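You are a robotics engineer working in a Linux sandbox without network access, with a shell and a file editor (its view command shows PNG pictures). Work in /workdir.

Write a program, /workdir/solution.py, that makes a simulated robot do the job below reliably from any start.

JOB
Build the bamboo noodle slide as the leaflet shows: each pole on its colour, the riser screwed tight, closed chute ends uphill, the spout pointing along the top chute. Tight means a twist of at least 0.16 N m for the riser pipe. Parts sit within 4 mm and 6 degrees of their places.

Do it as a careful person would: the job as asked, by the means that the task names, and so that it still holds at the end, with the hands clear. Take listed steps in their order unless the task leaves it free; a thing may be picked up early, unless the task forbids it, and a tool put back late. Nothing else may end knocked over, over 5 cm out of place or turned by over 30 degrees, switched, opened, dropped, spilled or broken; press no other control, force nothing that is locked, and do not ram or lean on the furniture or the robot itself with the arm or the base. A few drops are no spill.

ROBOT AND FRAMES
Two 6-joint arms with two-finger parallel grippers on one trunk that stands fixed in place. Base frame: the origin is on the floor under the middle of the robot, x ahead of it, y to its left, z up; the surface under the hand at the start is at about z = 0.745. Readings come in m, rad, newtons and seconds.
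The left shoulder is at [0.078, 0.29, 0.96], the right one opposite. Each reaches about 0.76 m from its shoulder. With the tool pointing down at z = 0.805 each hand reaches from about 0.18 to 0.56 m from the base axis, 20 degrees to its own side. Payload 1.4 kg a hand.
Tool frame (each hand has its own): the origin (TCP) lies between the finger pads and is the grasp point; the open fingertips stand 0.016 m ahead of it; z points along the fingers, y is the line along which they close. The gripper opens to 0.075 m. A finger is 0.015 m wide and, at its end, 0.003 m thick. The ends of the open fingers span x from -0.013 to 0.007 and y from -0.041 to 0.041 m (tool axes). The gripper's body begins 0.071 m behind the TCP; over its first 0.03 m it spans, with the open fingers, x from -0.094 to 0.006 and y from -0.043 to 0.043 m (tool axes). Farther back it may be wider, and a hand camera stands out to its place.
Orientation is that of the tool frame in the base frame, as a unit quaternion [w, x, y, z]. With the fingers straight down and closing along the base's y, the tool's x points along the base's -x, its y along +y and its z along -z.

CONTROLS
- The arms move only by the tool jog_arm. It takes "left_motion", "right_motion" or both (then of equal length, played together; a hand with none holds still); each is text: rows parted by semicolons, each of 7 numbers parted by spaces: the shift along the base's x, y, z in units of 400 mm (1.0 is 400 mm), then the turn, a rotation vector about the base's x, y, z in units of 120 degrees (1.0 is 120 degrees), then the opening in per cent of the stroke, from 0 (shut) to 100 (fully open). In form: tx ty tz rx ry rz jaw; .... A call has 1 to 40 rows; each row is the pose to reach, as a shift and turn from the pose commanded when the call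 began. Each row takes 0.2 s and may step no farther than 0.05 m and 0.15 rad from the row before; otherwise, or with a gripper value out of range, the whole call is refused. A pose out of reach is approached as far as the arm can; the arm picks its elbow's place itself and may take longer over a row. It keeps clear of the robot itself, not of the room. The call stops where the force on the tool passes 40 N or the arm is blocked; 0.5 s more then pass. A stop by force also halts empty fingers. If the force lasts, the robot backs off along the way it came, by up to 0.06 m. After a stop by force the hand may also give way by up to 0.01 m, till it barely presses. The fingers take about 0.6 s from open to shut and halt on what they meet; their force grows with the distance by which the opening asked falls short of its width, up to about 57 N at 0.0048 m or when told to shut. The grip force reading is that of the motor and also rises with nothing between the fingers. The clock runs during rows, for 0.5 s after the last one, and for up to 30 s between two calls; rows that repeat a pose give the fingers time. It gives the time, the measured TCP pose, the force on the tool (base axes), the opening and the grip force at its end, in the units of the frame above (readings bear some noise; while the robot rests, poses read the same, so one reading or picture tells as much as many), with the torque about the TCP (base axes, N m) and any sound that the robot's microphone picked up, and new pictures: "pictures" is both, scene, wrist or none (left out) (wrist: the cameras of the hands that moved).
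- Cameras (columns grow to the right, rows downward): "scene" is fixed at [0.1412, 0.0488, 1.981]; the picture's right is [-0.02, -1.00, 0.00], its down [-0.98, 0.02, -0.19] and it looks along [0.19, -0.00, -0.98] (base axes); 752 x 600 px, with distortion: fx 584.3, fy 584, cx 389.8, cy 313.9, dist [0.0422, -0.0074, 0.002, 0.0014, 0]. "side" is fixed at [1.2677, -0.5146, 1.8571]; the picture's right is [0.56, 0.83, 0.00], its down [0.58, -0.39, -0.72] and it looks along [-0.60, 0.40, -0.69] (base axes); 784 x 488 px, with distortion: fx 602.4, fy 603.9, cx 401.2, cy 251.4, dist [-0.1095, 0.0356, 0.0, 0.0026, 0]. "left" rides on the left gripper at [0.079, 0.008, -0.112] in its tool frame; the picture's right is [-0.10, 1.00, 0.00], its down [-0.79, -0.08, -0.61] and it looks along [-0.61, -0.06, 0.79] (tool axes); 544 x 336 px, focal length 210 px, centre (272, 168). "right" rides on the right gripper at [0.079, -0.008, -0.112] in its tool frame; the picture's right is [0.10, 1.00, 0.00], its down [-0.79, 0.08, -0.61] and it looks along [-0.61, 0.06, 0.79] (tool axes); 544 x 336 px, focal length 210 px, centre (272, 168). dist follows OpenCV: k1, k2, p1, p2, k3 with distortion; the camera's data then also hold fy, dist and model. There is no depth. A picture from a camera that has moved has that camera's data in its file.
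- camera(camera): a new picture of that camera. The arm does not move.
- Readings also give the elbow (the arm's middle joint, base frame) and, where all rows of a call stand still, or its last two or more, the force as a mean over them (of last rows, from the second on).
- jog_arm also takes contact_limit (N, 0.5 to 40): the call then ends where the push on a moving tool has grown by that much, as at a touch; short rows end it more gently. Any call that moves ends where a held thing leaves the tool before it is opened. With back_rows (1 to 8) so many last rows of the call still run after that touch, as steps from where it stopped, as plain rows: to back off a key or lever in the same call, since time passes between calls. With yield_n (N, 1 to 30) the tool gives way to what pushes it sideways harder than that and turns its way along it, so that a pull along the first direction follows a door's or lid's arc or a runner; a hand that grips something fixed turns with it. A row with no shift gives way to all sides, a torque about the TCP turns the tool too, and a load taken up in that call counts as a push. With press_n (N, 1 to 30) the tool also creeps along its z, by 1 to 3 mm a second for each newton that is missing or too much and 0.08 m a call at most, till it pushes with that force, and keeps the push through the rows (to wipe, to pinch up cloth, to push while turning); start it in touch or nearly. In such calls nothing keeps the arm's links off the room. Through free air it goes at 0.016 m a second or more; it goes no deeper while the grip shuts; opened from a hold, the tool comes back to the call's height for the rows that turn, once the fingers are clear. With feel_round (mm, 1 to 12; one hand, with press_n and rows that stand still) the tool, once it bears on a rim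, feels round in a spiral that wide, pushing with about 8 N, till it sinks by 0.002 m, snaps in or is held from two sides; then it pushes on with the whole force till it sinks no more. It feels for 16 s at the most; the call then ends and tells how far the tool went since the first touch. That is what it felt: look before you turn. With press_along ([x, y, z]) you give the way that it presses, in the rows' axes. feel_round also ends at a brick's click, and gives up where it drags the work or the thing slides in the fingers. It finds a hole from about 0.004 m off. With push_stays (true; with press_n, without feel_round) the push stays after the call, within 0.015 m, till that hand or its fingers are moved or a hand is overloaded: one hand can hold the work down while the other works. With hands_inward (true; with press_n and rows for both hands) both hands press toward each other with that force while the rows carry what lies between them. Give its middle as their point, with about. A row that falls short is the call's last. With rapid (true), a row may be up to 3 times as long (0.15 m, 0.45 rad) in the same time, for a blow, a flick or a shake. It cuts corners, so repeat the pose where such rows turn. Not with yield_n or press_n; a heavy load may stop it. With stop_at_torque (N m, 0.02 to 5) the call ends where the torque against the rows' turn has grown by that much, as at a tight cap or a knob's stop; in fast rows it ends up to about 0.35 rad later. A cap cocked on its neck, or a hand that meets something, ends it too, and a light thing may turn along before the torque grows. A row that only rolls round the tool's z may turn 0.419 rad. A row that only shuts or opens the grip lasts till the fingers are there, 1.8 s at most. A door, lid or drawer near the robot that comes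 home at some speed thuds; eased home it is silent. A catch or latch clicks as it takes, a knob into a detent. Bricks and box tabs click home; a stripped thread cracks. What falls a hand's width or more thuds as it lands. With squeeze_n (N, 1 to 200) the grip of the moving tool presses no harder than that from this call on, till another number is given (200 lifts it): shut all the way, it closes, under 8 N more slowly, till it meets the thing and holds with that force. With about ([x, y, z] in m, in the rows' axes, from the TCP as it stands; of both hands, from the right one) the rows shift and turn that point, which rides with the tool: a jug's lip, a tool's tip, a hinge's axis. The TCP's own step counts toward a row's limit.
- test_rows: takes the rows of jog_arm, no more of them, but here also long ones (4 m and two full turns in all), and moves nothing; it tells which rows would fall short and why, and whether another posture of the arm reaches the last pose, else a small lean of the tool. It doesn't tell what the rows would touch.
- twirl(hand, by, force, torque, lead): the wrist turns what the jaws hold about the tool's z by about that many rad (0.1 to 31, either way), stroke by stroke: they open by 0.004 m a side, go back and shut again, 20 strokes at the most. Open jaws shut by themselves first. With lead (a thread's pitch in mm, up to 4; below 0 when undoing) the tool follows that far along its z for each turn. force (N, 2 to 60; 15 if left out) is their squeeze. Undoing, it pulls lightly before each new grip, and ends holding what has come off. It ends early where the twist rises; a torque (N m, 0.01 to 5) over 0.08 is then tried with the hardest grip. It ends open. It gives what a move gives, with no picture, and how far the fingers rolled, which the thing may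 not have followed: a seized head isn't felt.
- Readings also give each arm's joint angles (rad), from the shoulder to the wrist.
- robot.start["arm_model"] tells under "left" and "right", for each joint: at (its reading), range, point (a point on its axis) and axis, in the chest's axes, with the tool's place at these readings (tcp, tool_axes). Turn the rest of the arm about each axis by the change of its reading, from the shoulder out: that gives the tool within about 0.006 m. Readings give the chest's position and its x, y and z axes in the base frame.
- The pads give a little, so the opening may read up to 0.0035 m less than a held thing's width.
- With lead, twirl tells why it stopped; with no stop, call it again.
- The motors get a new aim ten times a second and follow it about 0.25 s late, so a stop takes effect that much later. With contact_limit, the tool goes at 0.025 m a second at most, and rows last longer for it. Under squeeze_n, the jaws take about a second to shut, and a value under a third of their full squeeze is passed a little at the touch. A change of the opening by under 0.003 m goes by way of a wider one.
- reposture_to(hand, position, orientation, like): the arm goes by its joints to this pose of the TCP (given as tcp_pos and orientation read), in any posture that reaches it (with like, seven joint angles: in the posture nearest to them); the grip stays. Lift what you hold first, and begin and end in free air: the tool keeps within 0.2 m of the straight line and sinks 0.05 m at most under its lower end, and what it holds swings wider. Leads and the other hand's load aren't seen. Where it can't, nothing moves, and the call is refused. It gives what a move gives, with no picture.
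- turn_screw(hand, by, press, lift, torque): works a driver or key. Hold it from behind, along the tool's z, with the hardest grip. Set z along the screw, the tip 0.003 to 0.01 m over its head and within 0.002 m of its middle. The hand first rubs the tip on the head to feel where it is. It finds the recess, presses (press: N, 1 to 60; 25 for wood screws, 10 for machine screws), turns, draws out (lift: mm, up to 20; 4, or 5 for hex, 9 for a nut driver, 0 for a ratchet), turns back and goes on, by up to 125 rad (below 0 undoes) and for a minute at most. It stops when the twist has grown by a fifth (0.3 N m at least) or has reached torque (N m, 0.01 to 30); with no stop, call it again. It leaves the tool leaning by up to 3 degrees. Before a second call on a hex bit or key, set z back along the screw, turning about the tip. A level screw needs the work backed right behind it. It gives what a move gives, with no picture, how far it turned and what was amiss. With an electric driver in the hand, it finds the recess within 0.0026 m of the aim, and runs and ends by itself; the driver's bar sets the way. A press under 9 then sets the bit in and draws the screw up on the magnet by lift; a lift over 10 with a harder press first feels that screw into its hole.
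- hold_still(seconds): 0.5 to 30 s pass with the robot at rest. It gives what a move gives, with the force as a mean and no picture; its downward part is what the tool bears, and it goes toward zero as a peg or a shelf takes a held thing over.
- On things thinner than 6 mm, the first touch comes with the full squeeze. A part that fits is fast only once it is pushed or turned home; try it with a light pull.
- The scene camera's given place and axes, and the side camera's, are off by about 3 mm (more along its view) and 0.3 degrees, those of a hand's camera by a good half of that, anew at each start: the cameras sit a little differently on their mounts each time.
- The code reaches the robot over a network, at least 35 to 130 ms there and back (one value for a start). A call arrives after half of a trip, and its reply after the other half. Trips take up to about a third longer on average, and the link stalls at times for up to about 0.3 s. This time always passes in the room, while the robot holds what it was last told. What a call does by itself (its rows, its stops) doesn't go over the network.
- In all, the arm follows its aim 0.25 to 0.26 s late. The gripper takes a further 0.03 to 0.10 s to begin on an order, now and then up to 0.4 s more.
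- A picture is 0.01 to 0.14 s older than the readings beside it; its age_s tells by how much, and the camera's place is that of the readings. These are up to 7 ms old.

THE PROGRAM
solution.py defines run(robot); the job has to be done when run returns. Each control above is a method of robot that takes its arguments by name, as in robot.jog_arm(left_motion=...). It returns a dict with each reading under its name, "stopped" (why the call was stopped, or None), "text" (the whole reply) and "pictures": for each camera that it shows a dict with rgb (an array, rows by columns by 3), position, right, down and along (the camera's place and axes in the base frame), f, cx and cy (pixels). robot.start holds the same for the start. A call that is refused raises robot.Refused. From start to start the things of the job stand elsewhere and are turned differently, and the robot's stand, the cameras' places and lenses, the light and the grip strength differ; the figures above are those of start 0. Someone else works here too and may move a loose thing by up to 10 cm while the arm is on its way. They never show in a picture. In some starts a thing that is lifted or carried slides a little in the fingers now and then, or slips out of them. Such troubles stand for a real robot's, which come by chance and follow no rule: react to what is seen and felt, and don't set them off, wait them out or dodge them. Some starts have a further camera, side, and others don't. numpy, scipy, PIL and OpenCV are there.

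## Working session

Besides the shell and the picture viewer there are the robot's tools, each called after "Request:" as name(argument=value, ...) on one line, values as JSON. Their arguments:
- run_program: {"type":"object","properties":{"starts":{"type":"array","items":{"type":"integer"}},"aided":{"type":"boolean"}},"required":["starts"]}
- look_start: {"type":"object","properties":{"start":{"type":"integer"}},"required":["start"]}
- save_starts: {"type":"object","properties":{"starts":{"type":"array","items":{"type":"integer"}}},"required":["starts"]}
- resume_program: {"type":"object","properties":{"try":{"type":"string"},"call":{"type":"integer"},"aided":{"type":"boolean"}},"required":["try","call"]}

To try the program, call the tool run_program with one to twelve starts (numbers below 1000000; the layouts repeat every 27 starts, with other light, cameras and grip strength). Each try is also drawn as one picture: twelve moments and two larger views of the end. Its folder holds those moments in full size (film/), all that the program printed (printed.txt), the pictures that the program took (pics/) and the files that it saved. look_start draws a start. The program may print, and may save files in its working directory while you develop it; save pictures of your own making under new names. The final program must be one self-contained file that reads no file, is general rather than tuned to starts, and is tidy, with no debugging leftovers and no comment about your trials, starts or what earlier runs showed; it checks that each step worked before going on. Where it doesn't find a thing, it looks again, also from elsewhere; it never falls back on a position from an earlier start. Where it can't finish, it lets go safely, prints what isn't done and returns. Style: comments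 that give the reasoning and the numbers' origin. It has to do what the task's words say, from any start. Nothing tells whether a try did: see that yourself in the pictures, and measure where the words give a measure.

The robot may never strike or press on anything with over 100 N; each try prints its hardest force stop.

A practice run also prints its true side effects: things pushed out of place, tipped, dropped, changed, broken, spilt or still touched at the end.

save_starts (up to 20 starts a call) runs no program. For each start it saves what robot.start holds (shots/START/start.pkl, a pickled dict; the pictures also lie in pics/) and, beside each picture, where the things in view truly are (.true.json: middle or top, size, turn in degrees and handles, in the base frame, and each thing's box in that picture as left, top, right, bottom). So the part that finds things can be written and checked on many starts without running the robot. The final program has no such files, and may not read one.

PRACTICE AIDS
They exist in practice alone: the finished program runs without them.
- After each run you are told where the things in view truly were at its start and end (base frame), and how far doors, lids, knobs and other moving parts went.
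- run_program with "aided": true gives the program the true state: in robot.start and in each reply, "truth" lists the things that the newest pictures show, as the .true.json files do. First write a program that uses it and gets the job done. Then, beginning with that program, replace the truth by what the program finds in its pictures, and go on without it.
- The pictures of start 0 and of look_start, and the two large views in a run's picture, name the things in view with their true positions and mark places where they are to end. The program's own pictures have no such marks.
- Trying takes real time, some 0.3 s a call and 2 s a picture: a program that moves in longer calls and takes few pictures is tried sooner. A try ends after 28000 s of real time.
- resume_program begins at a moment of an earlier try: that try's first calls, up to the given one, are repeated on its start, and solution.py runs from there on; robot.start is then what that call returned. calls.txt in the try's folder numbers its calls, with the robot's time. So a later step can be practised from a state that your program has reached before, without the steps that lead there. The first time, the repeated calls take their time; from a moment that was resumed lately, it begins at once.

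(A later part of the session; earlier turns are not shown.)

```bash
cd /workdir; cat m/30_belief.py m/40_sight.py
```

```text
# ------------------------------------------------------------------------------------------ belief

class Belief:
    """The joint covariance of all small errors; each node keeps its own best values."""

    def __init__(self):
        self.P = np.zeros((0, 0))
        self.nodes = []

    def enrol(self, node, covariance):
        n, k = len(self.P), len(covariance)
        self.P = np.pad(self.P, (0, k))
        self.P[n:, n:] = covariance
        self.nodes.append(node)
        return slice(n, n + k)

    def correct(self, step):
        for node in self.nodes:
            node.correct(step[node.index])

    def tell(self, A, miss, covariance):
        """Takes in that A times the state is larger by "miss" than believed."""
        gain = np.linalg.solve(A @ self.P @ A.T + covariance, A @ self.P).T
        self.correct(gain @ miss)
        self.P -= gain @ A @ self.P
        self.P = (self.P + self.P.T) / 2


class Body:
    """A thing or a camera, with its pose T in its parent's frame (None: the base frame)."""

    def __init__(self, belief, name, kind=None):
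        self.belief, self.name, self.kind = belief, name, kind
        self.index = belief.enrol(self, np.zeros((6, 6)))
        self.parent, self.T = None, None       # T is None as long as the thing is not found
        self.site = None                       # the site that it was put into

    def put(self, parent, T, covariance):
        """Starts afresh from this pose in the base frame; the covariance is in the body's frame."""
        self.parent, self.T = parent, T if parent is None else inv(parent.pose()) @ T
        P = self.belief.P
        P[self.index, :] = P[:, self.index] = 0
        P[self.index, self.index] = covariance

    def loosen(self, covariance):
        self.belief.P[self.index, self.index] += covariance

    def correct(self, step):
        if self.T is not None and step.any():
            self.T = self.T @ twist(step * [1, 1, 1, 1, 1, self.kind is None or self.kind.period > 0])

    def pose(self):
        return self.T if self.parent is None else self.parent.pose() @ self.T

    def jacobian(self):
        """How the state moves the body, as a twist about the base frame's origin."""
        J = np.zeros((6, len(self.belief.P))) if self.parent is None else self.parent.jacobian()
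        J[:, self.index] += adjoint(self.pose())
        return J

    def own(self, covariance, frame):
        """A covariance about the given frame, expressed in the body's own."""
        A = adjoint(inv(self.pose()) @ frame)
        return A @ covariance @ A.T

    def lying(self, slide, swing):
        """Covariance of a thing that rests on a level surface."""
        middle = shift(*apply(self.pose(), self.kind.shape.middle))
        return self.own(spread(slide, slide, 0.0003, 0.004, 0.004, swing), middle)

    def wobble(self):
        """Covariance of what a touch does to it: a part rocks in its seat, the board slides."""
        return spread(0.0005, 0.0005, 0.0001, 0.008, 0.008, 0.0) if self.parent else self.lying(0.0005, 0.002)


# --------------------------------------------------------------------------------------------- arm

# The chain of robot.start["arm_model"]: each joint's axis and its place on the link before.
AXES = (2, 1, 1, 1, 0, 2)
LINKS = [shift(), shift(0.02), shift(z=0.264), shift(-0.06, 0, 0.245), shift(z=0.074), shift()]
TOOL = shift(0.044, 0, 0.1663)
LOWEST = np.array([-2.58, -1.5359, 0.0349, -1.5359, -1.5359, -2.0595])
HIGHEST = np.array([2.58, 2.0595, 3.0543, 1.5359, 1.5359, 2.0595])

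# A finger is a slim pyramid with its flat front at x = 0.007: z, x of its back edge, thickness.
FINGER = np.array([(-0.066, -0.09, 0.024), (-0.056, -0.065, 0.025), (-0.04, -0.043, 0.0187),
                   (-0.022, -0.031, 0.0109), (-0.004, -0.02, 0.0052), (0.008, -0.0107, 0.0036),
                   (0.0141, -0.0045, 0.0021)])

# The rest of the arm as rods (link, from, to, radius); link 6 is the tool.
RODS = [(2, (0, -0.015, 0), (0, 0.015, 0), 0.05), (2, (-0.06, 0, 0.02), (-0.06, 0, 0.24), 0.04),
        (3, (0, 0, 0), (0, 0, 0.04), 0.044), (3, (-0.07, 0, 0.074), (0, 0, 0.074), 0.038),
        (6, (-0.044, 0, -0.16), (-0.044, 0, -0.1), 0.034), (6, (-0.01, 0, -0.115), (0.07, 0, -0.118), 0.009),
        (6, (0.083, 0, -0.118), (0.088, 0, -0.122), 0.02)]
UPPER_ARM = (1, (0, 0, -0.06), (0, 0, 0.264), 0.048)


def finger_shape(side):
    rings = [[(0.007, 0, z), (0.007, side * t, z), (back, side * 0.002, z), (back, 0, z)][::side]
             for z, back, t in FINGER]
    return Shape(loft(rings, ["robot"] * len(FINGER), ["robot"] * 2))


def finger_balls():
    """Balls of the finger on the +y side when the jaws are shut."""
    balls = []
    for z in (0.0135, 0.007, 0.0, -0.009, -0.019, -0.031, -0.044, -0.058):
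        back, thick = (np.interp(z, FINGER[:, 0], FINGER[:, k]) for k in (1, 2))
        for share in (0.0, 1.0) if z > 0.005 else (0.0, 0.5, 1.0):
            r = max(thick * (1 - 0.6 * share) / 2, 0.0022)
            balls.append(((0.007 - r) * (1 - share) + (back + r) * share, r, z, r))
    return np.array(balls)


FINGER_SHAPES = {side: finger_shape(side) for side in (1, -1)}
FINGER_BALLS = finger_balls()
PALM_BALLS = np.array([(x, y, -0.081, 0.016) for x in np.linspace(-0.08, -0.008, 4) for y in (-0.034, -0.012, 0.012, 0.034)])
PALM_SHAPE = Shape(box((-0.09, -0.043, -0.1), (0.011, 0.043, -0.066), "robot"))
ROD_SHAPES = [(link, Shape(moved(along(a, b), rod(r, -math.dist(a, b) / 2 - r, math.dist(a, b) / 2 + r, "robot", 8))))
              for link, a, b, r in RODS + [UPPER_ARM]]


def hand_balls(opening):
    """The hand in the tool frame; the fingers come first."""
    finger = FINGER_BALLS + [0, opening / 2, 0, 0]
    return np.vstack([finger, finger * [1, -1, 1, 1], PALM_BALLS] + [beads(*r[1:]) for r in RODS if r[0] == 6])


def weight_torques(q):
    """Rough torque of the arm's own weight on each joint; it bends the arm a little."""
    a2, a3, a4 = np.moveaxis(np.cumsum(q[..., 1:4], -1), -1, 0)
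    t4 = np.sin(a4) * (0.92 + 0.47 * np.cos(q[..., 4]))
    t3 = t4 + 4.4 * np.sin(a3) - 1.25 * np.cos(a3)
    return np.stack([0 * t3, t3 + 7.4 * np.sin(a2), t3, t4, 0.47 * np.sin(q[..., 4]) * np.cos(a4), 0 * t3], -1)


class Arm:
    """One arm: the readings q, and how the true joints differ from them."""

    OFFSET, FLEX, PLAY, SLOP, BASE = (slice(k, k + 6) for k in range(0, 30, 6))
    SLOP_SIGMA = np.array([0.0016, 0.001, 0.001, 0.002, 0.002, 0.002])

    def __init__(self, belief, name):
        self.belief, self.name = belief, name
        self.side = 1 if name == "left" else -1
        self.shoulder = shift(0.06, 0.3 * self.side, 0.96)
        # The hand is said to be off by 2 to 6 degrees, most of which sits in the light wrist joints.
        self.errors = np.zeros(30)
        self.errors[self.FLEX] = 0, 0.0006, 0.0005, 0.008, 0.01, 0
        self.errors[self.PLAY] = -0.0007, 0, 0, 0, -0.0011, -0.0017
        self.index = belief.enrol(self, spread(
            (0.012, 0.012, 0.015, 0.04, 0.04, 0.04), (0, 0.0003, 0.0003, 0.004, 0.005, 0),
            (0.001, 0, 0, 0.0007, 0.001, 0.001), self.SLOP_SIGMA, [0.005] * 3, [0.007] * 3))
        self.q, self.lean = None, np.zeros(6)   # lean: the side of its play that each joint lies on
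        self.width, self.force, self.moment = STROKE, np.zeros(3), np.zeros(3)
        self.aimed, self.opening = None, STROKE     # the readings and the opening last asked for
        self.load, self.grip = None, None

    def chain(self, q):
        frames, T = [], self.shoulder
        for j, (axis, link) in enumerate(zip(AXES, LINKS)):
            T = T @ link @ turn(axis, q[..., j])
            frames.append(T)
        return np.stack(frames + [T @ TOOL], -3)

    def as_read(self, q):
        return self.chain(q)[..., 6, :, :]

    def base(self):
        return self.shoulder @ twist(self.errors[self.BASE]) @ inv(self.shoulder)

    def bend(self, q):
        e = self.errors
        return e[self.OFFSET] + e[self.FLEX] * weight_torques(q) + e[self.PLAY] * self.lean + e[self.SLOP]

    def links(self, q):
        return self.base() @ self.chain(q + self.bend(q))

    def pose(self):
        return self.links(self.q)[6]

    def solve(self, T, margin=0.04):
        """Readings that truly bring the tool to T, and whether they keep off the joints' stops."""
        T = inv(self.base() @ self.shoulder) @ T @ inv(TOOL)
        w = T[..., :3, 3]
        q1 = np.arctan2(w[..., 1], w[..., 0])
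        M = turn(2, -q1) @ T
        pitch = wrap(np.arctan2(M[..., 0, 2], M[..., 2, 2]) - PI / 2) + PI / 2
        r, z = M[..., 0, 3] - 0.02 - 0.074 * np.sin(pitch), w[..., 2] - 0.074 * np.cos(pitch)
        upper, fore, crank = 0.264, math.hypot(0.06, 0.245), math.atan2(0.06, 0.245)
        cosine = (r * r + z * z - upper ** 2 - fore ** 2) / (2 * upper * fore)
        elbow = np.arccos(np.clip(cosine, -1, 1))
        q2 = np.arctan2(r, z) - np.arctan2(fore * np.sin(elbow), upper + fore * np.cos(elbow))
        q = np.stack([q1, q2, elbow + crank, pitch - q2 - elbow - crank,
                      -np.arcsin(np.clip(M[..., 1, 2], -1, 1)), np.arctan2(M[..., 1, 0], M[..., 1, 1])], -1)
        q = q - self.bend(q - self.bend(q))
        return q, (q[..., 2] > crank + 0.15 + 3 * margin) & (elbow > 0) & (self.slack(q) > margin)

    @staticmethod
    def slack(q):
        return np.minimum(q - LOWEST, HIGHEST - q).min(-1)

    def screws(self, frames):
        """Twist about the base frame's origin that each joint causes."""
        axes = np.array([frames[j][:3, axis] for j, axis in enumerate(AXES)])
        return np.c_[np.cross(frames[:6, :3, 3], axes), axes].T

    def jacobian(self):
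        S = self.screws(self.links(self.q))
        J = np.zeros((6, len(self.belief.P)))
        J[:, self.index] = np.hstack([S, S * weight_torques(self.q), S * self.lean, S, adjoint(self.shoulder)])
        return J

    def correct(self, step):
        self.errors += step

    def read(self, reply):
        j, s = reply[self.name + "_joint angles"], -self.side
        q = np.array([s * j[0], j[1], j[3], j[4], s * (j[5] - PI / 2), s * j[6]])
        # Angles come rounded to 1 mrad, the tool's place to 0.1 mm: the latter sharpens the former.
        frames = self.chain(q)
        J = (adjoint(shift(*-frames[6][:3, 3])) @ self.screws(frames))[:3]
        q += J.T @ np.linalg.solve(J @ J.T + 0.01 * np.eye(3), reply[self.name + "_tcp_pos"] - frames[6][:3, 3])
        if self.q is None:
            self.aimed = q
        elif np.abs(q - self.q).max() > 0.0015:
            # What the model leaves out changes as the joints travel, so it is forgotten bit by bit.
            self.lean = np.clip(self.lean + (q - self.q) / 0.01, -1, 1)
            keep = np.exp(-np.abs(q - self.q) / 0.3 - np.abs(q - self.q).max() / 0.6 - 0.02)
            k, P = np.arange(self.index.start, self.index.stop)[self.SLOP], self.belief.P
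            self.errors[self.SLOP] *= keep
            P[k, :] *= keep[:, None]
            P[:, k] *= keep
            P[k, k] += (1 - keep ** 2) * self.SLOP_SIGMA ** 2
        self.q, self.width = q, reply[self.name + "_gripper_width"]
        self.force = np.array(reply.get(self.name + "_mean force", reply[self.name + "_wrist_force"]))
        self.moment = np.array(reply[self.name + "_moment"])

    def fingers(self):
        return [(FINGER_SHAPES[s], self.pose() @ shift(y=s * self.width / 2)) for s in (1, -1)]

    def hull(self, with_camera):
        frames = self.links(self.q)
        shapes = ROD_SHAPES if with_camera else ROD_SHAPES[:-3] + ROD_SHAPES[-1:]
        return [(PALM_SHAPE, frames[6])] + [(shape, frames[link]) for link, shape in shapes]


# ------------------------------------------------------------------------------------------- sight

COLOUR_TABLE = np.array([c or (0, 0, 99, 99, -99, 99) for c in COLOURS.values()], np.float32)


def likeness(tint, paint):
    """How well colours fit materials, from 0 to 1; dark pixels are noisier and get more room."""
    c = COLOUR_TABLE[paint]
    grain = 0.0006 * np.exp(-2 * tint[..., 2])
    off = np.maximum(np.maximum(c[..., 4] - tint[..., 2], tint[..., 2] - c[..., 5]), 0) / 0.15
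    d2 = ((tint[..., 0] - c[..., 0]) ** 2 / (c[..., 2] ** 2 + grain)
          + (tint[..., 1] - c[..., 1]) ** 2 / (c[..., 3] ** 2 + 2 * grain) + off ** 2)
    return 1 / (1 + (d2 / 4) ** 2)


def sample(image, uv):
    flat = uv.reshape(-1, 2).astype(np.float32)
    rows = np.pad(flat, ((0, 1024 - len(flat) % 1024), (0, 0))).reshape(-1, 1024, 2)
    values = cv2.remap(image, rows, None, cv2.INTER_LINEAR, borderMode=cv2.BORDER_REPLICATE)
    return values.reshape((-1,) + image.shape[2:])[:len(flat)].reshape(uv.shape[:-1] + image.shape[2:])


def given_pose(picture):
    axes = np.array([picture["right"], picture["down"], picture["along"]], float).T
    return pose(Rotation.from_matrix(axes).as_matrix(), picture["position"])


class View:
    """One picture, freed of lens distortion."""

    def __init__(self, picture, camera):
        self.camera, self.T = camera, camera.pose()
        self.f = np.array([picture["f"], picture.get("fy", picture["f"])], float)
        self.c = np.array([picture["cx"], picture["cy"]], float) - 0.5
        self.rgb = np.asarray(picture["rgb"], np.float32)[:, :, :3].copy()
        self.size = np.array(self.rgb.shape[1::-1])
        if np.any(picture.get("dist")):
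            K = np.array([[self.f[0], 0, self.c[0]], [0, self.f[1], self.c[1]], [0, 0, 1]])
            maps = cv2.initUndistortRectifyMap(K, np.array(picture["dist"], float), None, K,
                                               self.rgb.shape[1::-1], cv2.CV_32FC1)
            self.rgb = cv2.remap(self.rgb, *maps, cv2.INTER_CUBIC).clip(0, 255)
        self.robot = []                        # the robot's own shapes as they stood
        self.seen = {}                         # for each thing: edge points confirmed, and expected

    def pixels(self, P):
        return P[..., :2] / np.maximum(P[..., 2:], 1e-3) * self.f + self.c

    def shows(self, P, border=3):
        uv = self.pixels(P)
        return (P[..., 2] > 0.02) & (uv > border).all(-1) & (uv < self.size - 1 - border).all(-1)

    def tint(self, rgb):
        L = np.log(rgb + 4) - self.camera.grey
        return np.stack([L[..., 0] - L[..., 1], L[..., 1] - L[..., 2], L[..., 1]], -1)


class Rays:
    """Tells what lies behind a pixel, given shapes and their poses in the base frame."""

    def __init__(self, view, things):
        self.view, back = view, inv(view.T)
        triangles, paint, owner = [], [], []
        for i, (shape, T) in enumerate(things):
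            T = back @ T
            facing = shape.normals @ inv(T)[:3, 3] > shape.levels
            triangles.append(apply(T, shape.points)[shape.faces[facing]])
            paint.append(shape.paint[facing])
            owner.append(np.full(facing.sum(), i))
        t = np.vstack(triangles)
        uv = t[..., :2] / np.maximum(t[..., 2:], 1e-4) * view.f + view.c
        lo, hi = uv.min(1), uv.max(1)
        k = (t[..., 2].max(1) > 0.02) & (hi > 0).all(1) & (lo < view.size - 1).all(1)
        t, self.paint, self.owner = t[k], np.concatenate(paint)[k], np.concatenate(owner)[k]
        self.lo, self.hi = lo[k].astype(np.float32), hi[k].astype(np.float32)
        self.walls = np.cross(t[:, [1, 2, 0]], t[:, [2, 0, 1]])
        self.volume = (t[:, 0] * self.walls[:, 0]).sum(1)

    def nearest(self, uv, i, j):
        """Depth, material and owner at the pixels, trying pixel i with triangle j."""
        depth, paint, owner = np.full(len(uv), 9.0), np.full(len(uv), ANY), np.full(len(uv), -1)
        ray = np.c_[(uv - self.view.c) / self.view.f, np.ones(len(uv))]
        w = np.einsum("nab,nb->na", self.walls[j], ray[i])
        inside = (w.max(1) <= 0) & (w.sum(1) < 0)
        z = self.volume[j[inside]] / w[inside].sum(1)
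        order = np.argsort(-z)
        i, j = i[inside][order], j[inside][order]
        depth[i], paint[i], owner[i] = z[order], self.paint[j], self.owner[j]
        return depth, paint, owner

    def at(self, uv):
        k = np.flatnonzero((self.hi >= uv.min(0)).all(1) & (self.lo <= uv.max(0)).all(1))
        u, v = uv.astype(np.float32).T[:, :, None]
        i, j = np.nonzero((u >= self.lo[k, 0]) & (u <= self.hi[k, 0]) & (v >= self.lo[k, 1]) & (v <= self.hi[k, 1]))
        return self.nearest(uv, i, k[j])

    def image(self, step):
        """The same for every step-th pixel of the whole picture."""
        w, h = (self.view.size + step - 1) // step
        lo = np.ceil(self.lo / step).clip(0, [w, h]).astype(int)
        span = np.maximum(np.floor(self.hi / step).clip(-1, [w - 1, h - 1]).astype(int) - lo + 1, 0)
        count = span.prod(1)
        j = np.repeat(np.arange(len(lo)), count)
        row, column = np.divmod(np.arange(len(j)) - (np.cumsum(count) - count)[j], span[j, 0])
        v, u = grid(np.arange(h), np.arange(w))
        found = self.nearest(np.c_[u, v] * float(step), (lo[j, 1] + row) * w + lo[j, 0] + column, j)
        return [a.reshape(h, w) for a in found]


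class Trace:
    """The visible edges of one shape in one view, and the picture's edges that may be theirs.

    Its seven unknowns are the shape's twist in the camera's frame and a swelling of its outline,
    which bloom and blur cause and which must not pass for a change of distance."""

    SPACING = 3.0

    def __init__(self, rays, me, shape, T):
        self.view = view = rays.view
        T = inv(view.T) @ T
        facing = (shape.normals @ inv(T)[:3, 3] > shape.levels)[shape.sides]
        ends = apply(T, shape.points)[shape.edges[(facing[:, 0] != facing[:, 1]) | (facing[:, 0] & shape.sharp)]]
        a, b = ends[:, 0], ends[:, 1]
        steps = norm(np.cross(a, b)) / np.maximum((a[:, 2] + b[:, 2]) / 2, 0.04) ** 2 * view.f[0] / self.SPACING
        steps = np.minimum(steps, 150) * (np.maximum(a[:, 2], b[:, 2]) > 0.02)
        total = np.cumsum(steps)
        marks = np.arange(0.5, steps.sum())
        k = np.searchsorted(total, marks)
        P = b[k] + (a[k] - b[k]) * ((total[k] - marks) / steps[k])[:, None]
        inside = view.shows(P)
        P, k = P[inside], k[inside]
        self.count = len(P)
        if not self.count:
            return
        uv = view.pixels(P)
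        n = unit(view.pixels(P + 1e-4 * unit(b[k] - a[k])) - uv)[:, ::-1] * [-1, 1]
        beside = uv + n * np.array([-0.15, 0.15, -1.6, 1.6])[:, None, None]
        depth, paint, owner = (x.reshape(4, -1) for x in rays.at(beside.reshape(-1, 2)))
        mine = owner == me
        masked = (paint == ROBOT) & ~mine & (depth < P[:, 2] + 0.01)
        ok = (depth[:2].min(0) > P[:, 2] - 0.0015) & mine[:2].any(0) & ~masked.any(0)
        P, self.uv, self.n, self.paint, mine = P[ok], uv[ok], n[ok], paint[2:, ok], mine[:, ok]
        self.count = len(P)
        if not self.count:
            return
        # A crease between faces of one colour may be lit alike on both sides: its lack proves nothing.
        self.telling = self.paint[0] != self.paint[1]
        g = np.c_[self.n * view.f / P[:, 2:], -(self.n * view.f * P[:, :2]).sum(1) / P[:, 2] ** 2]
        self.J = np.c_[g, np.cross(P, g), mine[0] * 1.0 - mine[1]]
        # Noise of half a pixel, and the models are good to about half a millimetre.
        self.weight = np.where(self.telling, 1, 0.4) / (0.5 ** 2 + (0.0005 * view.f[0] / P[:, 2]) ** 2)
        # What all edges of a thing share does not average out.
        middle = P.mean(0)
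        A = adjoint(shift(*middle))
        self.floor = np.diag([0.0] * 6 + [0.25 ** 2])
        self.floor[:6, :6] = A @ spread([0.0002 + 0.12 * middle[2] / view.f[0]] * 3, [0.0015] * 3) @ A.T

    def scan(self, reach):
        """Finds the three best edges across each point that have the right colours on both sides."""
        self.reach = reach
        t = np.arange(-2 * math.ceil(reach) - 5, 2 * math.ceil(reach) + 6) / 2
        line = self.uv[:, None] + self.n[:, None] * t[:, None]
        aside = self.n[:, None, ::-1] * [1, -1]
        colour = sum(sample(self.view.rgb, line + aside * s) for s in (-1, 0, 1)) / 3
        slope = norm(colour[:, 5:-3] - colour[:, 3:-5])
        before, here, after = slope[:, :-2], slope[:, 1:-1], slope[:, 2:]
        tint = self.view.tint(colour)
        fit = ((0.08 + 0.92 * likeness(tint[:, 1:-9], self.paint[0][:, None]))
               * (0.08 + 0.92 * likeness(tint[:, 9:-1], self.paint[1][:, None])))
        sharp = np.clip((here / (colour[:, 5:-5].mean(2) + 25) - 0.03) / 0.13, 0, 1)
        score = sharp * fit * ((here >= before) & (here > after))
        best = np.argsort(-score * np.exp(-(t[5:-5] / reach) ** 2 / 2), 1)[:, :3]
        offset = t[5:-5] + 0.25 * (before - after) / np.minimum(before - 2 * here + after, -1e-6)
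        self.score = np.take_along_axis(score, best, 1)
        self.offset = np.take_along_axis(offset, best, 1).clip(-99, 99)

    def equations(self, y, blur):
        pull = self.score / (1 + ((self.offset - (self.J @ y)[:, None]) / blur) ** 2) ** 2
        target = (pull * self.offset).sum(1) / (pull.sum(1) + 1e-9)
        weighted = self.J.T * (pull.max(1) * self.weight / max(1, blur))
        return weighted @ self.J, weighted @ target

    def confirmed(self, y):
        """How many points that ought to show as edges do, and how many there are."""
        close = np.exp(-((self.offset - (self.J @ y)[:, None]) / 1.3) ** 2)
        return (np.minimum(2.5 * self.score, 1) * close).max(1)[self.telling].sum(), self.telling.sum()


def align(traces, jacobians, P, taken, reach):
    """One round of fitting: from the prior covariance P and the step taken so far to the whole step.

    Returns that step, the loss of covariance, and each trace's own seven unknowns."""
    A = np.vstack([np.pad(J, ((0, 1), (0, 0))) for J in jacobians])
    blocks = [slice(k, k + 7) for k in range(0, len(A), 7)]
    S = A @ P @ A.T
    for trace, b in zip(traces, blocks):
        S[b, b] += trace.floor
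        doubt = np.sqrt(((trace.J @ S[b, b]) * trace.J).sum(1).mean())
        trace.scan(np.clip(2.5 * doubt + 1, 2, reach))
    before, y, H, g = A @ taken, np.zeros(len(A)), np.zeros_like(S), np.zeros(len(A))
    for share in (0.6, 0.45, 0.33, 0.24, 0.17, 0.12, 0.1):
        for trace, b in zip(traces, blocks):
            H[b, b], g[b] = trace.equations(y[b], max(share * trace.reach, 0.9))
        M = np.eye(len(A)) + H @ S
        k = np.linalg.solve(M, g + H @ before)
        y = S @ k - before
    AP = A @ P
    return AP.T @ k, AP.T @ np.linalg.solve(M, H) @ AP, [y[b] for b in blocks]
```

```bash
cd /workdir; cat m/50_world.py m/55_sites.py m/60_plan.py
```

```text
# ------------------------------------------------------------------------------------------- world

BENCH_SHAPE = Shape(box((0.15, -0.7, 0.7), (0.85, 1.0, TABLE_Z), "bench"))
SHELF = (-0.2, -0.44, 0.796), (0.166, 0.44, 0.858)      # the arms stand on it; it overhangs the bench
SHELF_SHAPE = Shape(box(*SHELF, "robot"))


class World:
    """The robot and the things around it, as far as they are known."""

    def __init__(self, start):
        self.belief = belief = Belief()
        self.arms = [Arm(belief, "left"), Arm(belief, "right")]
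        self.read(start)
        self.surveying = True
        self.cameras = {}
        for name, picture in start["pictures"].items():
            camera = self.cameras[name] = Body(belief, name)
            camera.grey, camera.greys, camera.looks = None, [], 0
            arm = {a.name: a for a in self.arms}.get(name)
            if arm:
                mount = inv(arm.as_read(arm.q)) @ given_pose(picture)
                camera.put(arm, arm.pose() @ mount, spread([0.002] * 3, [0.003] * 3))
                arm.camera = camera
            else:
                camera.put(None, given_pose(picture), spread(0.003, 0.003, 0.005, [0.004] * 3))
        self.board, self.rack, self.leaflet, self.riser, self.tub, self.strainer, self.spout = (
            Body(belief, name, kind()) for name, kind in (
                ("board", board_kind), ("rack", rack_kind), ("leaflet", leaflet_kind), ("riser", riser_kind),
                ("tub", tub_kind), ("strainer", strainer_kind), ("spout", spout_kind)))
        self.poles = {c: Body(belief, c + " pole", pole_kind(c)) for c in PEGS}
        self.chutes = {s: Body(belief, s + " chute", chute_kind(s)) for s in CHUTE_LONG}
        self.forks = [Body(belief, "fork", fork_kind()) for _ in PEGS]
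        self.things = [self.board, self.rack, self.leaflet, self.riser, self.tub, self.strainer, self.spout,
                       *self.poles.values(), *self.chutes.values(), *self.forks]

    def read(self, reply):
        for arm in self.arms:
            arm.read(reply)

    def other(self, arm):
        return self.arms[arm is self.arms[0]]

    def known(self, but=()):
        return [b for b in self.things if b.T is not None and b not in but]

    def robot_shapes(self, camera):
        fingers = [f for arm in self.arms for f in arm.fingers()]
        return fingers + [s for arm in self.arms for s in arm.hull(arm is not camera.parent)]

    def rays(self, view, first):
        return Rays(view, first + view.robot + [(BENCH_SHAPE, np.eye(4)), (SHELF_SHAPE, np.eye(4))])

    def scenery(self, but=()):
        return [(b.kind.shape, b.pose()) for b in self.known(but)]

    def balance(self, view):
        """Learns the camera's colour for the bench: the commonest near-grey where it should be."""
        bare = self.rays(view, self.scenery()).image(6)[1] == BENCH
        L = np.log(cv2.blur(view.rgb, (3, 3))[::6, ::6][bare] + 4)
        chroma, middle = -np.diff(L), np.zeros(2)
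        for width in (0.22, 0.12, 0.07):
            near = (norm(chroma - middle) < width) & (L[:, 1] > 3.6) & (L[:, 1] < 5.2)
            if near.sum() < 30:
                break
            middle = np.median(chroma[near], 0)
        else:
            level = np.percentile(L[near, 1], 60)
            view.camera.greys.append((near.sum(), level + middle[0], level, level - middle[1]))
        greys = np.array(view.camera.greys or [(1, 4.4, 4.4, 4.4)])
        view.camera.grey = np.average(greys[:, 1:], 0, greys[:, 0]).astype(np.float32)

    def view(self, name, picture):
        view = View(picture, self.cameras[name])
        view.robot, view.camera.lens = self.robot_shapes(view.camera), view
        if len(view.camera.greys) < 8:
            self.balance(view)
        return view

    def observe(self, view):
        """Corrects the whole belief by a picture of the present moment."""
        camera, belief, bodies = view.camera, self.belief, self.known()
        taken = np.zeros(len(belief.P))
        camera.looks += 1
        reach, doubted = 30, set()
        for last in (False, False, False, True):
            view.T, view.robot = camera.pose(), self.robot_shapes(camera)
            shapes = self.scenery()
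            rays = self.rays(view, shapes)
            nodes = list(enumerate(bodies))
            if camera.parent and camera.looks <= 4:
                # Its own fingers show how a hand's camera sits on its mount.
                first = len(bodies) + 2 * self.arms.index(camera.parent)
                nodes += [(first, camera.parent), (first + 1, camera.parent)]
            pairs = [(node, Trace(rays, i, *(shapes + view.robot)[i])) for i, node in nodes if node not in doubted]
            pairs = [(node, trace) for node, trace in pairs if trace.count >= 8]
            if not pairs:
                return view
            back, moves = adjoint(inv(view.T)), camera.jacobian()
            step, loss, ys = align([t for _, t in pairs], [back @ (node.jacobian() - moves) for node, _ in pairs],
                                   belief.P, taken, reach)
            belief.correct(step - taken)
            taken = step
            widest = max(trace.reach for _, trace in pairs)
            reach = max(2, widest / 3)
            for (node, trace), y in zip(pairs, ys):
                hits, count = trace.confirmed(y)
                view.seen[node] = hits, count
            failed = {node for node, _ in pairs if node in bodies and view.seen[node][0] < 0.3 * view.seen[node][1]}
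            if widest < 4:
                if not failed:
                    break
                doubted |= failed
        belief.P -= loss
        belief.P = (belief.P + belief.P.T) / 2
        view.T = camera.pose()
        return view



    def foresee(self, arm, q, bodies, A):
        """The variance of A times the state that would be left after a look from this posture."""
        camera, known, P = arm.camera, self.known(), self.belief.P
        now, arm.q = arm.q, q
        view = copy.copy(camera.lens)
        view.T, view.robot = camera.pose(), self.robot_shapes(camera)
        rays, moves = self.rays(view, self.scenery()), camera.jacobian()
        arm.q = now
        for body in bodies:
            trace = Trace(rays, known.index(body), body.kind.shape, body.pose())
            if trace.count >= 8:
                JP = np.pad(adjoint(inv(view.T)) @ (body.jacobian() - moves), ((0, 1), (0, 0)))
                S, JP = JP @ P @ JP.T + trace.floor, JP @ P
                H = (trace.J.T * trace.weight * trace.telling / 2) @ trace.J
                P = P - JP.T @ np.linalg.solve(np.eye(7) + H @ S, H) @ JP
        return np.trace(A @ P @ A.T)
# ------------------------------------------------------------------------------------------- sites

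class Site:
    """Where a part belongs: a pose on a support, and how far it slides down into it."""

    def __init__(self, support, local, depth, threaded=False):
        self.support, self.local, self.depth, self.threaded = support, local, depth, threaded
        self.tries = 0

    def pose(self):
        return self.local if self.support is None else self.support.pose() @ self.local

    def miss(self, part):
        """The part's pose in the site's frame, turned to the nearest of the ways that look alike."""
        m = inv(self.pose()) @ part.pose()
        yaw = heading(m)
        return m @ turn(2, (wrap(yaw, part.kind.period) if part.kind.period else 0.0) - yaw)

    def doubt(self, part):
        """How the state moves the part against the site, as a twist about the part's foot."""
        J = part.jacobian() - (0 if self.support is None else self.support.jacobian())
        return adjoint(inv(part.pose())) @ J


# The leaflet's chutes in its order: the upper and the lower fork that each lies in, and how far its
# closed end stands out uphill of the upper one in the leaflet's plan.
RUNS = {"medium": ("red", "post", 0.049), "short": ("blue", "white", 0.035), "long": ("yellow", "black", 0.05)}


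def chute_place(size):
    upper, lower, overhang = RUNS[size]
    a, b = (np.r_[PEGS.get(k, POST), POLE_LONG.get(k, POST_HIGH) + SADDLE_HIGH] for k in (upper, lower))
    slope = math.asin(unit(a - b)[2])
    # It rests on the downhill edge of each saddle, 11 mm from the saddle's middle.
    frame = shift(*a + 0.011 * math.tan(slope) * UP) @ turn(2, math.atan2(*(b - a)[1::-1])) @ turn(1, slope)
    return frame @ shift(CHUTE_LONG[size] / 2 - (overhang + CHUTE_DEEP * math.sin(slope)) / math.cos(slope))


@contextmanager
def as_built(steps):
    """Lets the parts of these steps seem to be in their sites for a while."""
    pairs = [(site, parts[k % len(parts)]) for step in steps for k, (site, parts) in enumerate(step)]
    now = [(part.parent, part.T) for _, part in pairs]
    for site, part in pairs:
        part.parent, part.T = site.support, site.local
    yield
    for (_, part), (parent, T) in zip(pairs, now):
        part.parent, part.T = parent, T


def leaflet_steps(world):
    """The leaflet's steps in order. Each lists its sites, and for each site the parts that fit it."""
    board = world.board
    riser = [(Site(board, shift(*STUD, FLANGE_HIGH), STUD_HIGH - FLANGE_HIGH, True), [world.riser])]
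    # The tall poles stand farthest away and come first, so that no hand has to reach over a near one.
    order = sorted(PEGS, key=POLE_LONG.get, reverse=True)
    ways = {c: turn(2, heading(chute_place(size))) for size, run in RUNS.items() for c in run[:2]}
    poles = [(Site(board, shift(*PEGS[c]), PEG_HIGH), [world.poles[c]]) for c in order]
    forks = [(Site(world.poles[c], shift(z=POLE_LONG[c]) @ ways[c], PIN_HIGH), world.forks) for c in order]
    tub = [(Site(board, shift(*TUB_SEAT), 0.008), [world.tub])]
    strainer = [(Site(world.tub, shift(z=TUB_HIGH - STRAINER_HIGH + RIM_THICK), STRAINER_HIGH - RIM_THICK), [world.strainer])]
    chutes = [[(Site(board, chute_place(size), 0.01), [world.chutes[size]])] for size in RUNS]
    spout = [(Site(world.riser, shift(z=RISER_LONG) @ turn(2, heading(chute_place("long"))), NIPPLE_HIGH), [world.spout])]
    return [riser, poles, forks, tub, strainer, *chutes, spout]
# ---------------------------------------------------------------------------------------- planning

FURNITURE = [block(*SHELF), drum(0.045, 0.8, 2.0, -0.01),
             drum(0.06, 0.8, 1.0, 0.06, 0.3), drum(0.06, 0.8, 1.0, 0.06, -0.3),
             # Other people's work stands beyond these lines.
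             block((0.15, 0.78, 0.6), (2, 2, 1.05)), block((0.15, -2, 0.6), (2, -0.7, 1.05))]
FAR = 0.04                                    # larger gaps are not told apart
JOINT_REACH = np.array([0.5, 0.5, 0.45, 0.3, 0.22, 0.14])     # rough lever of each joint


def gaps(solids, points, radii):
    """Gap between each ball and the nearest solid; points is (..., balls, 3)."""
    P, r = points.reshape(-1, 3), np.broadcast_to(radii, points.shape[:-1]).ravel()
    gap = np.full(len(P), FAR)
    if not len(P):
        return gap.reshape(points.shape[:-1])
    lo, hi = (P - r[:, None] - FAR).T.copy(), (P + r[:, None] + FAR).T.copy()
    least, most = lo.min(1), hi.max(1)
    for T, half, corner, pad in solids:
        extent = np.abs(T[:3, :3]) @ half + pad
        a, b = T[:3, 3] - extent, T[:3, 3] + extent
        if (a > most).any() or (b < least).any():
            continue
        k = np.flatnonzero((lo[2] < b[2]) & (lo[1] < b[1]) & (hi[1] > a[1]) & (lo[0] < b[0]) & (hi[0] > a[0]))
        d = np.abs((P[k] - T[:3, 3]) @ T[:3, :3]) - half + [corner, corner, 0]
        flat = np.hypot(*np.maximum(d[:, :2], 0).T) + np.minimum(d[:, :2].max(1), 0) - corner
        full = np.hypot(np.maximum(flat, 0), np.maximum(d[:, 2], 0)) + np.minimum(np.maximum(flat, d[:, 2]), 0)
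        gap[k] = np.minimum(gap[k], full - pad - r[k])
    return gap.reshape(points.shape[:-1])


def placed(solids, T):
    return [s._replace(T=T @ s.T) for s in solids]


def capsule(a, b, r):
    return Solid(along(a, b), np.array([0, 0, math.dist(a, b) / 2]), 0.0, r)


def arm_solids(arm, q, opening):
    frames = arm.links(q)
    solids = [s for link, a, b, r in RODS + [UPPER_ARM] for s in placed([capsule(a, b, r)], frames[link])]
    hand = [block((-0.094, -0.048, -0.098), (0.007, 0.048, -0.066))]
    for (z0, back, thick), (z1, _, _) in zip(FINGER, FINGER[1:]):
        hand += [block((back, y, z0), (0.007, y + thick, z1)) for y in (opening / 2, -opening / 2 - thick)]
    return solids + placed(hand, frames[6])


ARM_BALLS = [(link, beads(a, b, r)) for link, a, b, r in RODS if link < 6]
FINGER_COUNT = 2 * len(FINGER_BALLS)


class Room:
    """What one arm has to keep off."""

    def __init__(self, world, arm, but=(), extra=(), alone=False):
        self.arm, other = arm, world.other(arm)
        bodies = [b for b in world.known(but) if b.parent is not arm and not (alone and b.parent is other)]
        self.solids = FURNITURE + [s for b in bodies for s in placed(b.kind.solids, b.pose())] + list(extra)
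        if not alone:
            self.solids += arm_solids(other, other.q, other.width)
        self.opaque = list(self.solids)
        # As long as things are missing, the room that they may take up is shunned.
        if world.leaflet.T is None or world.rack.T is None:
            self.solids.append(block((0.55 if world.rack.T is not None else 0.39, -1, 0.6), (2, 1, 1.03)))
        if world.surveying:
            self.solids.append(block((0.15, -1, 0.6), (2, 1, 0.8 if world.board.T is not None else 0.87)))

    def gap(self, q, opening, load=None):
        """Least gap at each posture. The load is given as balls in the tool frame.

        The fingertips are placed more exactly than the rest, which therefore counts as fatter."""
        frames = self.arm.links(q)
        balls = hand_balls(0.0)
        balls[FINGER_COUNT:, 3] += 0.003
        part = np.zeros(len(balls))
        part[:FINGER_COUNT] = np.sign(balls[:FINGER_COUNT, 1]) / 2
        if load is not None:
            balls, part = np.vstack([balls, load]), np.r_[part, np.zeros(len(load))]
        tool = frames[..., 6, :, :]
        points = apply(tool, balls[:, :3]) + tool[..., None, :3, 1] * (np.asarray(opening)[..., None] * part)[..., None]
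        upper = apply(inv(frames[..., 1, :, :]), points)
        upper[..., 2] -= upper[..., 2].clip(0, 0.264)
        own = (norm(upper) - balls[:, 3] - UPPER_ARM[3]).min(-1)
        points = np.concatenate([points] + [apply(frames[..., k, :, :], b[:, :3]) for k, b in ARM_BALLS], -2)
        radii = np.concatenate([balls[:, 3]] + [b[:, 3] + 0.005 for _, b in ARM_BALLS])
        # Heights are known best of all, so for the fingertips a gap to the bench counts threefold.
        over = points[..., 2] - radii - TABLE_Z
        over[..., :FINGER_COUNT] *= 3
        return np.minimum(np.minimum(gaps(self.solids, points, radii), over).min(-1), own)


def load_balls(arm):
    if arm.load is None:
        return None
    balls = arm.load.kind.balls
    return np.c_[apply(arm.load.T, balls[:, :3]), balls[:, 3]]


def span(a, b):
    return norm((b - a) * JOINT_REACH)


def route(room, start, goal, opening, load=None):
    """Postures between which the arm can move straight by its joints, or None.

    Where the straight way is barred, a tree of free moves is grown from each end until they meet."""
    arm, ends, rng = room.arm, np.array([start, goal]), np.random.default_rng(0)
    at_ends = room.gap(ends, opening, load)

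    def free_part(a, b):
        """The postures from a toward b, as far as they are free, and whether that is all the way."""
        q = np.linspace(a, b, int(span(a, b) / 0.012) + 2)[1:]
        # 18 mm are kept for the arm's lag, and less only next to an end that has less.
        wanted = np.minimum(0.018, (at_ends - 0.002 + 0.08 * span(q[:, None], ends)).min(1))
        # Over the shoulder's own axis the first joint would be left to chance.
        wrist = apply(inv(arm.shoulder @ turn(2, q[:, 0])) @ arm.chain(q)[:, 4], np.zeros(3))
        n = np.cumprod((room.gap(q, opening, load) > wanted) & (wrist[:, 0] > 0.06)).sum()
        return q[:n], n == len(q)

    def grow(tree, target):
        stem = tree[span(np.array([branch[-1] for branch in tree]), target).argmin()]
        q, reached = free_part(stem[-1], target)
        tree += [stem + [node] for node in q[::-5][::-1]]
        return reached and tree[-1]

    def somewhere(size):
        q = start + rng.uniform(-0.5, 1.5, 6 if rng.random() < 0.5 else 1).clip(0, 1) * (goal - start)
        lifted, ok = arm.solve(shift(*size * (unit(rng.normal(size=3)) + 0.6 * UP)) @ arm.links(q)[6])
        q = lifted if ok and rng.random() < 0.5 else q + rng.normal(size=6) * size * [2, 2, 2, 3, 2, 2]
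        return q.clip(np.maximum(LOWEST, [-9, -9, 0.5, -9, -9, -9]) + 0.1, HIGHEST - 0.1)

    if free_part(start, goal)[1]:
        return ends
    trees = [[start]], [[goal]]
    for k in range(1200):
        grow(trees[k % 2], somewhere(rng.uniform(0.02, min(0.1 + k / 400, 0.35))))
        met = grow(trees[1 - k % 2], trees[k % 2][-1][-1])
        if met:
            break
    else:
        return None
    way = trees[0][-1] + trees[1][-1][-2::-1]
    for _ in range(40):
        i, j = np.sort(rng.integers(len(way) - 1, size=2))
        a, b = (way[n] + rng.random() * (way[n + 1] - way[n]) for n in (i, j))
        if i < j and free_part(a, b)[1]:
            way[i + 1:j + 1] = a, b
    short, i = [start], 0
    while i < len(way) - 1:
        i = next(j for j in range(len(way) - 1, i, -1) if j == i + 1 or free_part(way[i], way[j])[1])
        short.append(way[i])
    return np.array(short)


def strain(arm, q):
    """Cost of a posture near a joint's stop or with the elbow nearly straight."""
    return np.maximum(0.3 - arm.slack(q), 0) * 3 + np.maximum(0.9 - q[..., 2], 0) * 2


def crowding(gap):
    return np.where(gap > 0.002, 0.004 / np.maximum(gap, 0.002) - 0.1, np.inf)


RISE, BACK_OFF = 0.04, 0.055

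# A grip put to use at a site: the tool's pose is the site's, times copy, times the grip's own.
# The open hand comes from the offset way_in; slide is the part's way out from under the shelf.
# "before" is the same grip at the site that the part comes from.
Hold = namedtuple("Hold", "cost arm grip copy way_in slide before", defaults=[None] * 4)


def way_from_under(solids, kind, T):
    """The level move that gets a part out from under the shelf and keeps best off other things."""
    points = apply(T, kind.shape.points)
    under = points[(np.abs(points[:, 1]) < SHELF[1][1] + 0.01) & (points[:, 2] < SHELF[0][2] + 0.003)]
    need = SHELF[1][0] + 0.01 - under[:, 0].min(initial=1)
    if need <= 0:
        return np.zeros(3)
    ways = need * np.c_[np.ones(9), np.linspace(-1.2, 1.2, 9), np.zeros(9)]
    balls = apply(T, kind.balls[:, :3]) + ways[:, None, None] * np.array([0.5, 1])[:, None, None]
    free = gaps(solids, balls, kind.balls[:, 3]).min((1, 2))
    return ways[np.argmax(np.minimum(free, 0.012) - 0.1 * norm(ways))]


def holds(world, part, site, offers, taking=False, held=False):
    """Those of the offered holds that work at the site, with its cost added, the cheapest first.

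    Taking and putting down are the same path, run both ways: the open hand comes in or leaves
    along its own z or upright, and the closed hand lifts or lowers the part upright."""
    kind, T, found = part.kind, site.pose(), []
    copy_, skew = grid(np.arange(len(kind.copies)), kind.skews if taking and T[2, 2] > 0.9 else [0.0])
    copies, own = kind.copies[copy_] @ turn(2, skew), placed(kind.solids, T)
    top = apply(T, kind.shape.points)[:, 2].max()
    body = hand_balls(0.0)[FINGER_COUNT:]
    # A grip that is yet to be made needs some room for the way that it turns out.
    spare = not held
    for arm in world.arms:
        mine = [hold for hold in offers if hold.arm is arm]
        if not mine:
            continue
        tools = T @ copies[:, None] @ np.array([hold.grip.T for hold in mine])
        q, ok = arm.solve(tools, 0.02 + 0.05 * spare)
        if spare:
            ok[ok] = gaps(own, apply(tools[ok], body[:, :3]), body[:, 3]).min(-1) > 0.008
        if not ok.any():
            continue
        (c, g), q = np.nonzero(ok), q[ok]
        # The strainer is gripped just over the tub's rim, so the tub must not count against it.
        room = Room(world, arm, [part] + [world.tub] * (site.support is world.tub), alone=True)
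        opening = np.minimum(np.array([hold.grip.opening for hold in mine])[g] + 0.06 * np.abs(skew[c]), STROKE)
        allowance = 0.002 * (not spare)
        gap = room.gap(q, opening) + allowance
        c, g, q, opening, gap = (a[gap > 0.002] for a in (c, g, q, opening, gap))
        if not len(c):
            continue
        tool = tools[c, g]

        def sweep(steps):
            postures, fine = arm.solve(shift(*np.moveaxis(np.array(steps), -1, 0)) @ tool, 0.015 + 0.035 * spare)
            return np.where(fine.all(0), room.gap(postures, opening).min(0) + allowance, -1), postures[-1]

        ways = np.array([-BACK_OFF * tool[:, :3, 2], np.tile(BACK_OFF * UP, (len(tool), 1))])
        free = np.array([sweep([way * share for share in (0.3, 0.65, 1)])[0] for way in ways])
        # Upright, the fingers only get clear of the part if they hold it near its top.
        free[1, (tool[:, 2, 3] < top - 0.035) | (np.abs(tool[:, 2, 1]) > 0.1) | (skew[c] != 0)] = -1
        way_in = ways[(free[1] > free[0] + 0.002) * 1, np.arange(len(tool))]
        slide = way_from_under(room.solids[1:], kind, T) if taking else np.zeros(3)
        lifted, high = sweep([[slide + share * RISE * UP] for share in (0.0 if slide.any() else 0.5, 1)])
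        cost = (np.array([hold.cost for hold in mine])[g] + crowding(np.min([gap, free.max(0), lifted], 0))
                + np.maximum(strain(arm, q), strain(arm, high)) + 2.5 * np.abs(skew[c]))
        order = np.argsort(cost)[:np.isfinite(cost).sum()]
        for k in order[np.unique(g[order], return_index=True)[1]]:
            grip = mine[g[k]].grip._replace(opening=opening[k])
            found.append(Hold(cost[k], arm, grip, copies[c[k]], way_in[k], slide, mine[g[k]]))
    return sorted(found, key=lambda hold: hold.cost)


def level_under(world, xy, but=()):
    """Height of the surface that a thing at these places would rest on."""
    z = np.full(len(xy), TABLE_Z)
    for body in (world.board, world.rack):
        if body.T is not None and body not in but:
            plate = body.kind.solids[0]
            local = apply(inv(body.pose() @ plate.T), np.c_[xy, z])
            z[(np.abs(local[:, :2]) < plate.half[:2]).all(1)] = (body.pose() @ plate.T)[2, 3] + plate.half[2]
    return z


def stations(world, part, rests, rng, shunned=()):
    """Free places on the bench or the board at which a part can be set down to be gripped anew."""
    kind, (x, y) = part.kind, world.board.T[:2, 3]
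    plates = (world.board, world.rack)
    solids = [s for b in world.known([part]) for s in placed(b.kind.solids[b in plates:], b.pose())] + list(shunned)
    # The bench is sure to reach this far around the board.
    lo, hi = np.array([max(x - 0.125, SHELF[1][0] + 0.01), y - 0.46]), np.array([x + 0.3, y + 0.5])
    for _ in range(4000):
        T = shift(*rng.uniform(lo, hi)) @ turn(2, rng.uniform(-PI, PI)) @ rests[rng.integers(len(rests))]
        balls, r = apply(T, kind.balls[:, :3]), kind.balls[:, 3:]
        rim = np.vstack([balls[:, :2] + (r + 0.006) * way for way in ((1, 0), (-1, 0), (0, 1), (0, -1))])
        level = level_under(world, rim)
        if np.ptp(level) == 0 and (rim > lo).all() and (rim < hi).all():
            column = balls + UP * (level[0] + np.array([0, 0.03, 0.06]))[:, None, None]
            if gaps(solids, column, r[:, 0]).min() > 0.015:
                yield Site(None, shift(z=level[0]) @ T, 0.0)


# One transfer of a part: the hold is the one at the site, and its "before" the one to take it with.
Move = namedtuple("Move", "cost part site hold")
REGRIP = 1.2                                   # what setting a part down and taking it again costs


def all_offers(world, part, rng, whim=0.0):
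    return [Hold(grip.cost + whim * rng.random(), arm, grip) for arm in world.arms for grip in part.kind.grips]


def next_move(world, part, goal, rng, whim=0.0, direct=True, regrip=True):
    """The first transfer on the cheapest way to the goal, or None. Whim varies a second try."""
    offers, held = all_offers(world, part, rng, whim), part.parent in world.arms
    if held:
        taken = [Hold(0.0, part.parent, part.parent.grip._replace(T=inv(part.T)))]
    else:
        taken = holds(world, part, Site(None, part.pose(), 0.0), offers, taking=True)

    def moves_to(site, then=0.0):
        return [Move(hold.cost + then, part, site, hold) for hold in holds(world, part, site, taken, held=held)[:1]]

    moves = moves_to(goal) if direct else []
    if not regrip or not taken or (moves and moves[0].cost < taken[0].cost + REGRIP + held):
        return moves[0] if moves else None
    onward = holds(world, part, goal, offers)
    steady = [rest for rest in part.kind.rests if part.kind.shape.middle[2] < 0.1 or rest[2, 2] < 0.5]
    # Each round allows for one more change of grip.
    for rests in (steady[:1], steady, steady):
        further = {}
        for k, site in zip(range(300), stations(world, part, rests, rng)):
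            for up in holds(world, part, site, onward)[:1]:
                moves += moves_to(site, REGRIP + up.cost)
                for hold in [] if moves else holds(world, part, site, offers):
                    cost = min(hold.cost + REGRIP + up.cost, further.get(id(hold.before), Hold(np.inf, None, None)).cost)
                    further[id(hold.before)] = hold.before._replace(cost=cost)
            if moves and min(move.cost for move in moves) < taken[0].cost + REGRIP + 0.8 + k / 40:
                break
        if moves:
            break
        onward = onward + list(further.values())
    if held and not moves:
        moves = [move for _, site in zip(range(300), stations(world, part, steady, rng)) for move in moves_to(site)]
    return min(moves, key=lambda move: move.cost, default=None)
```

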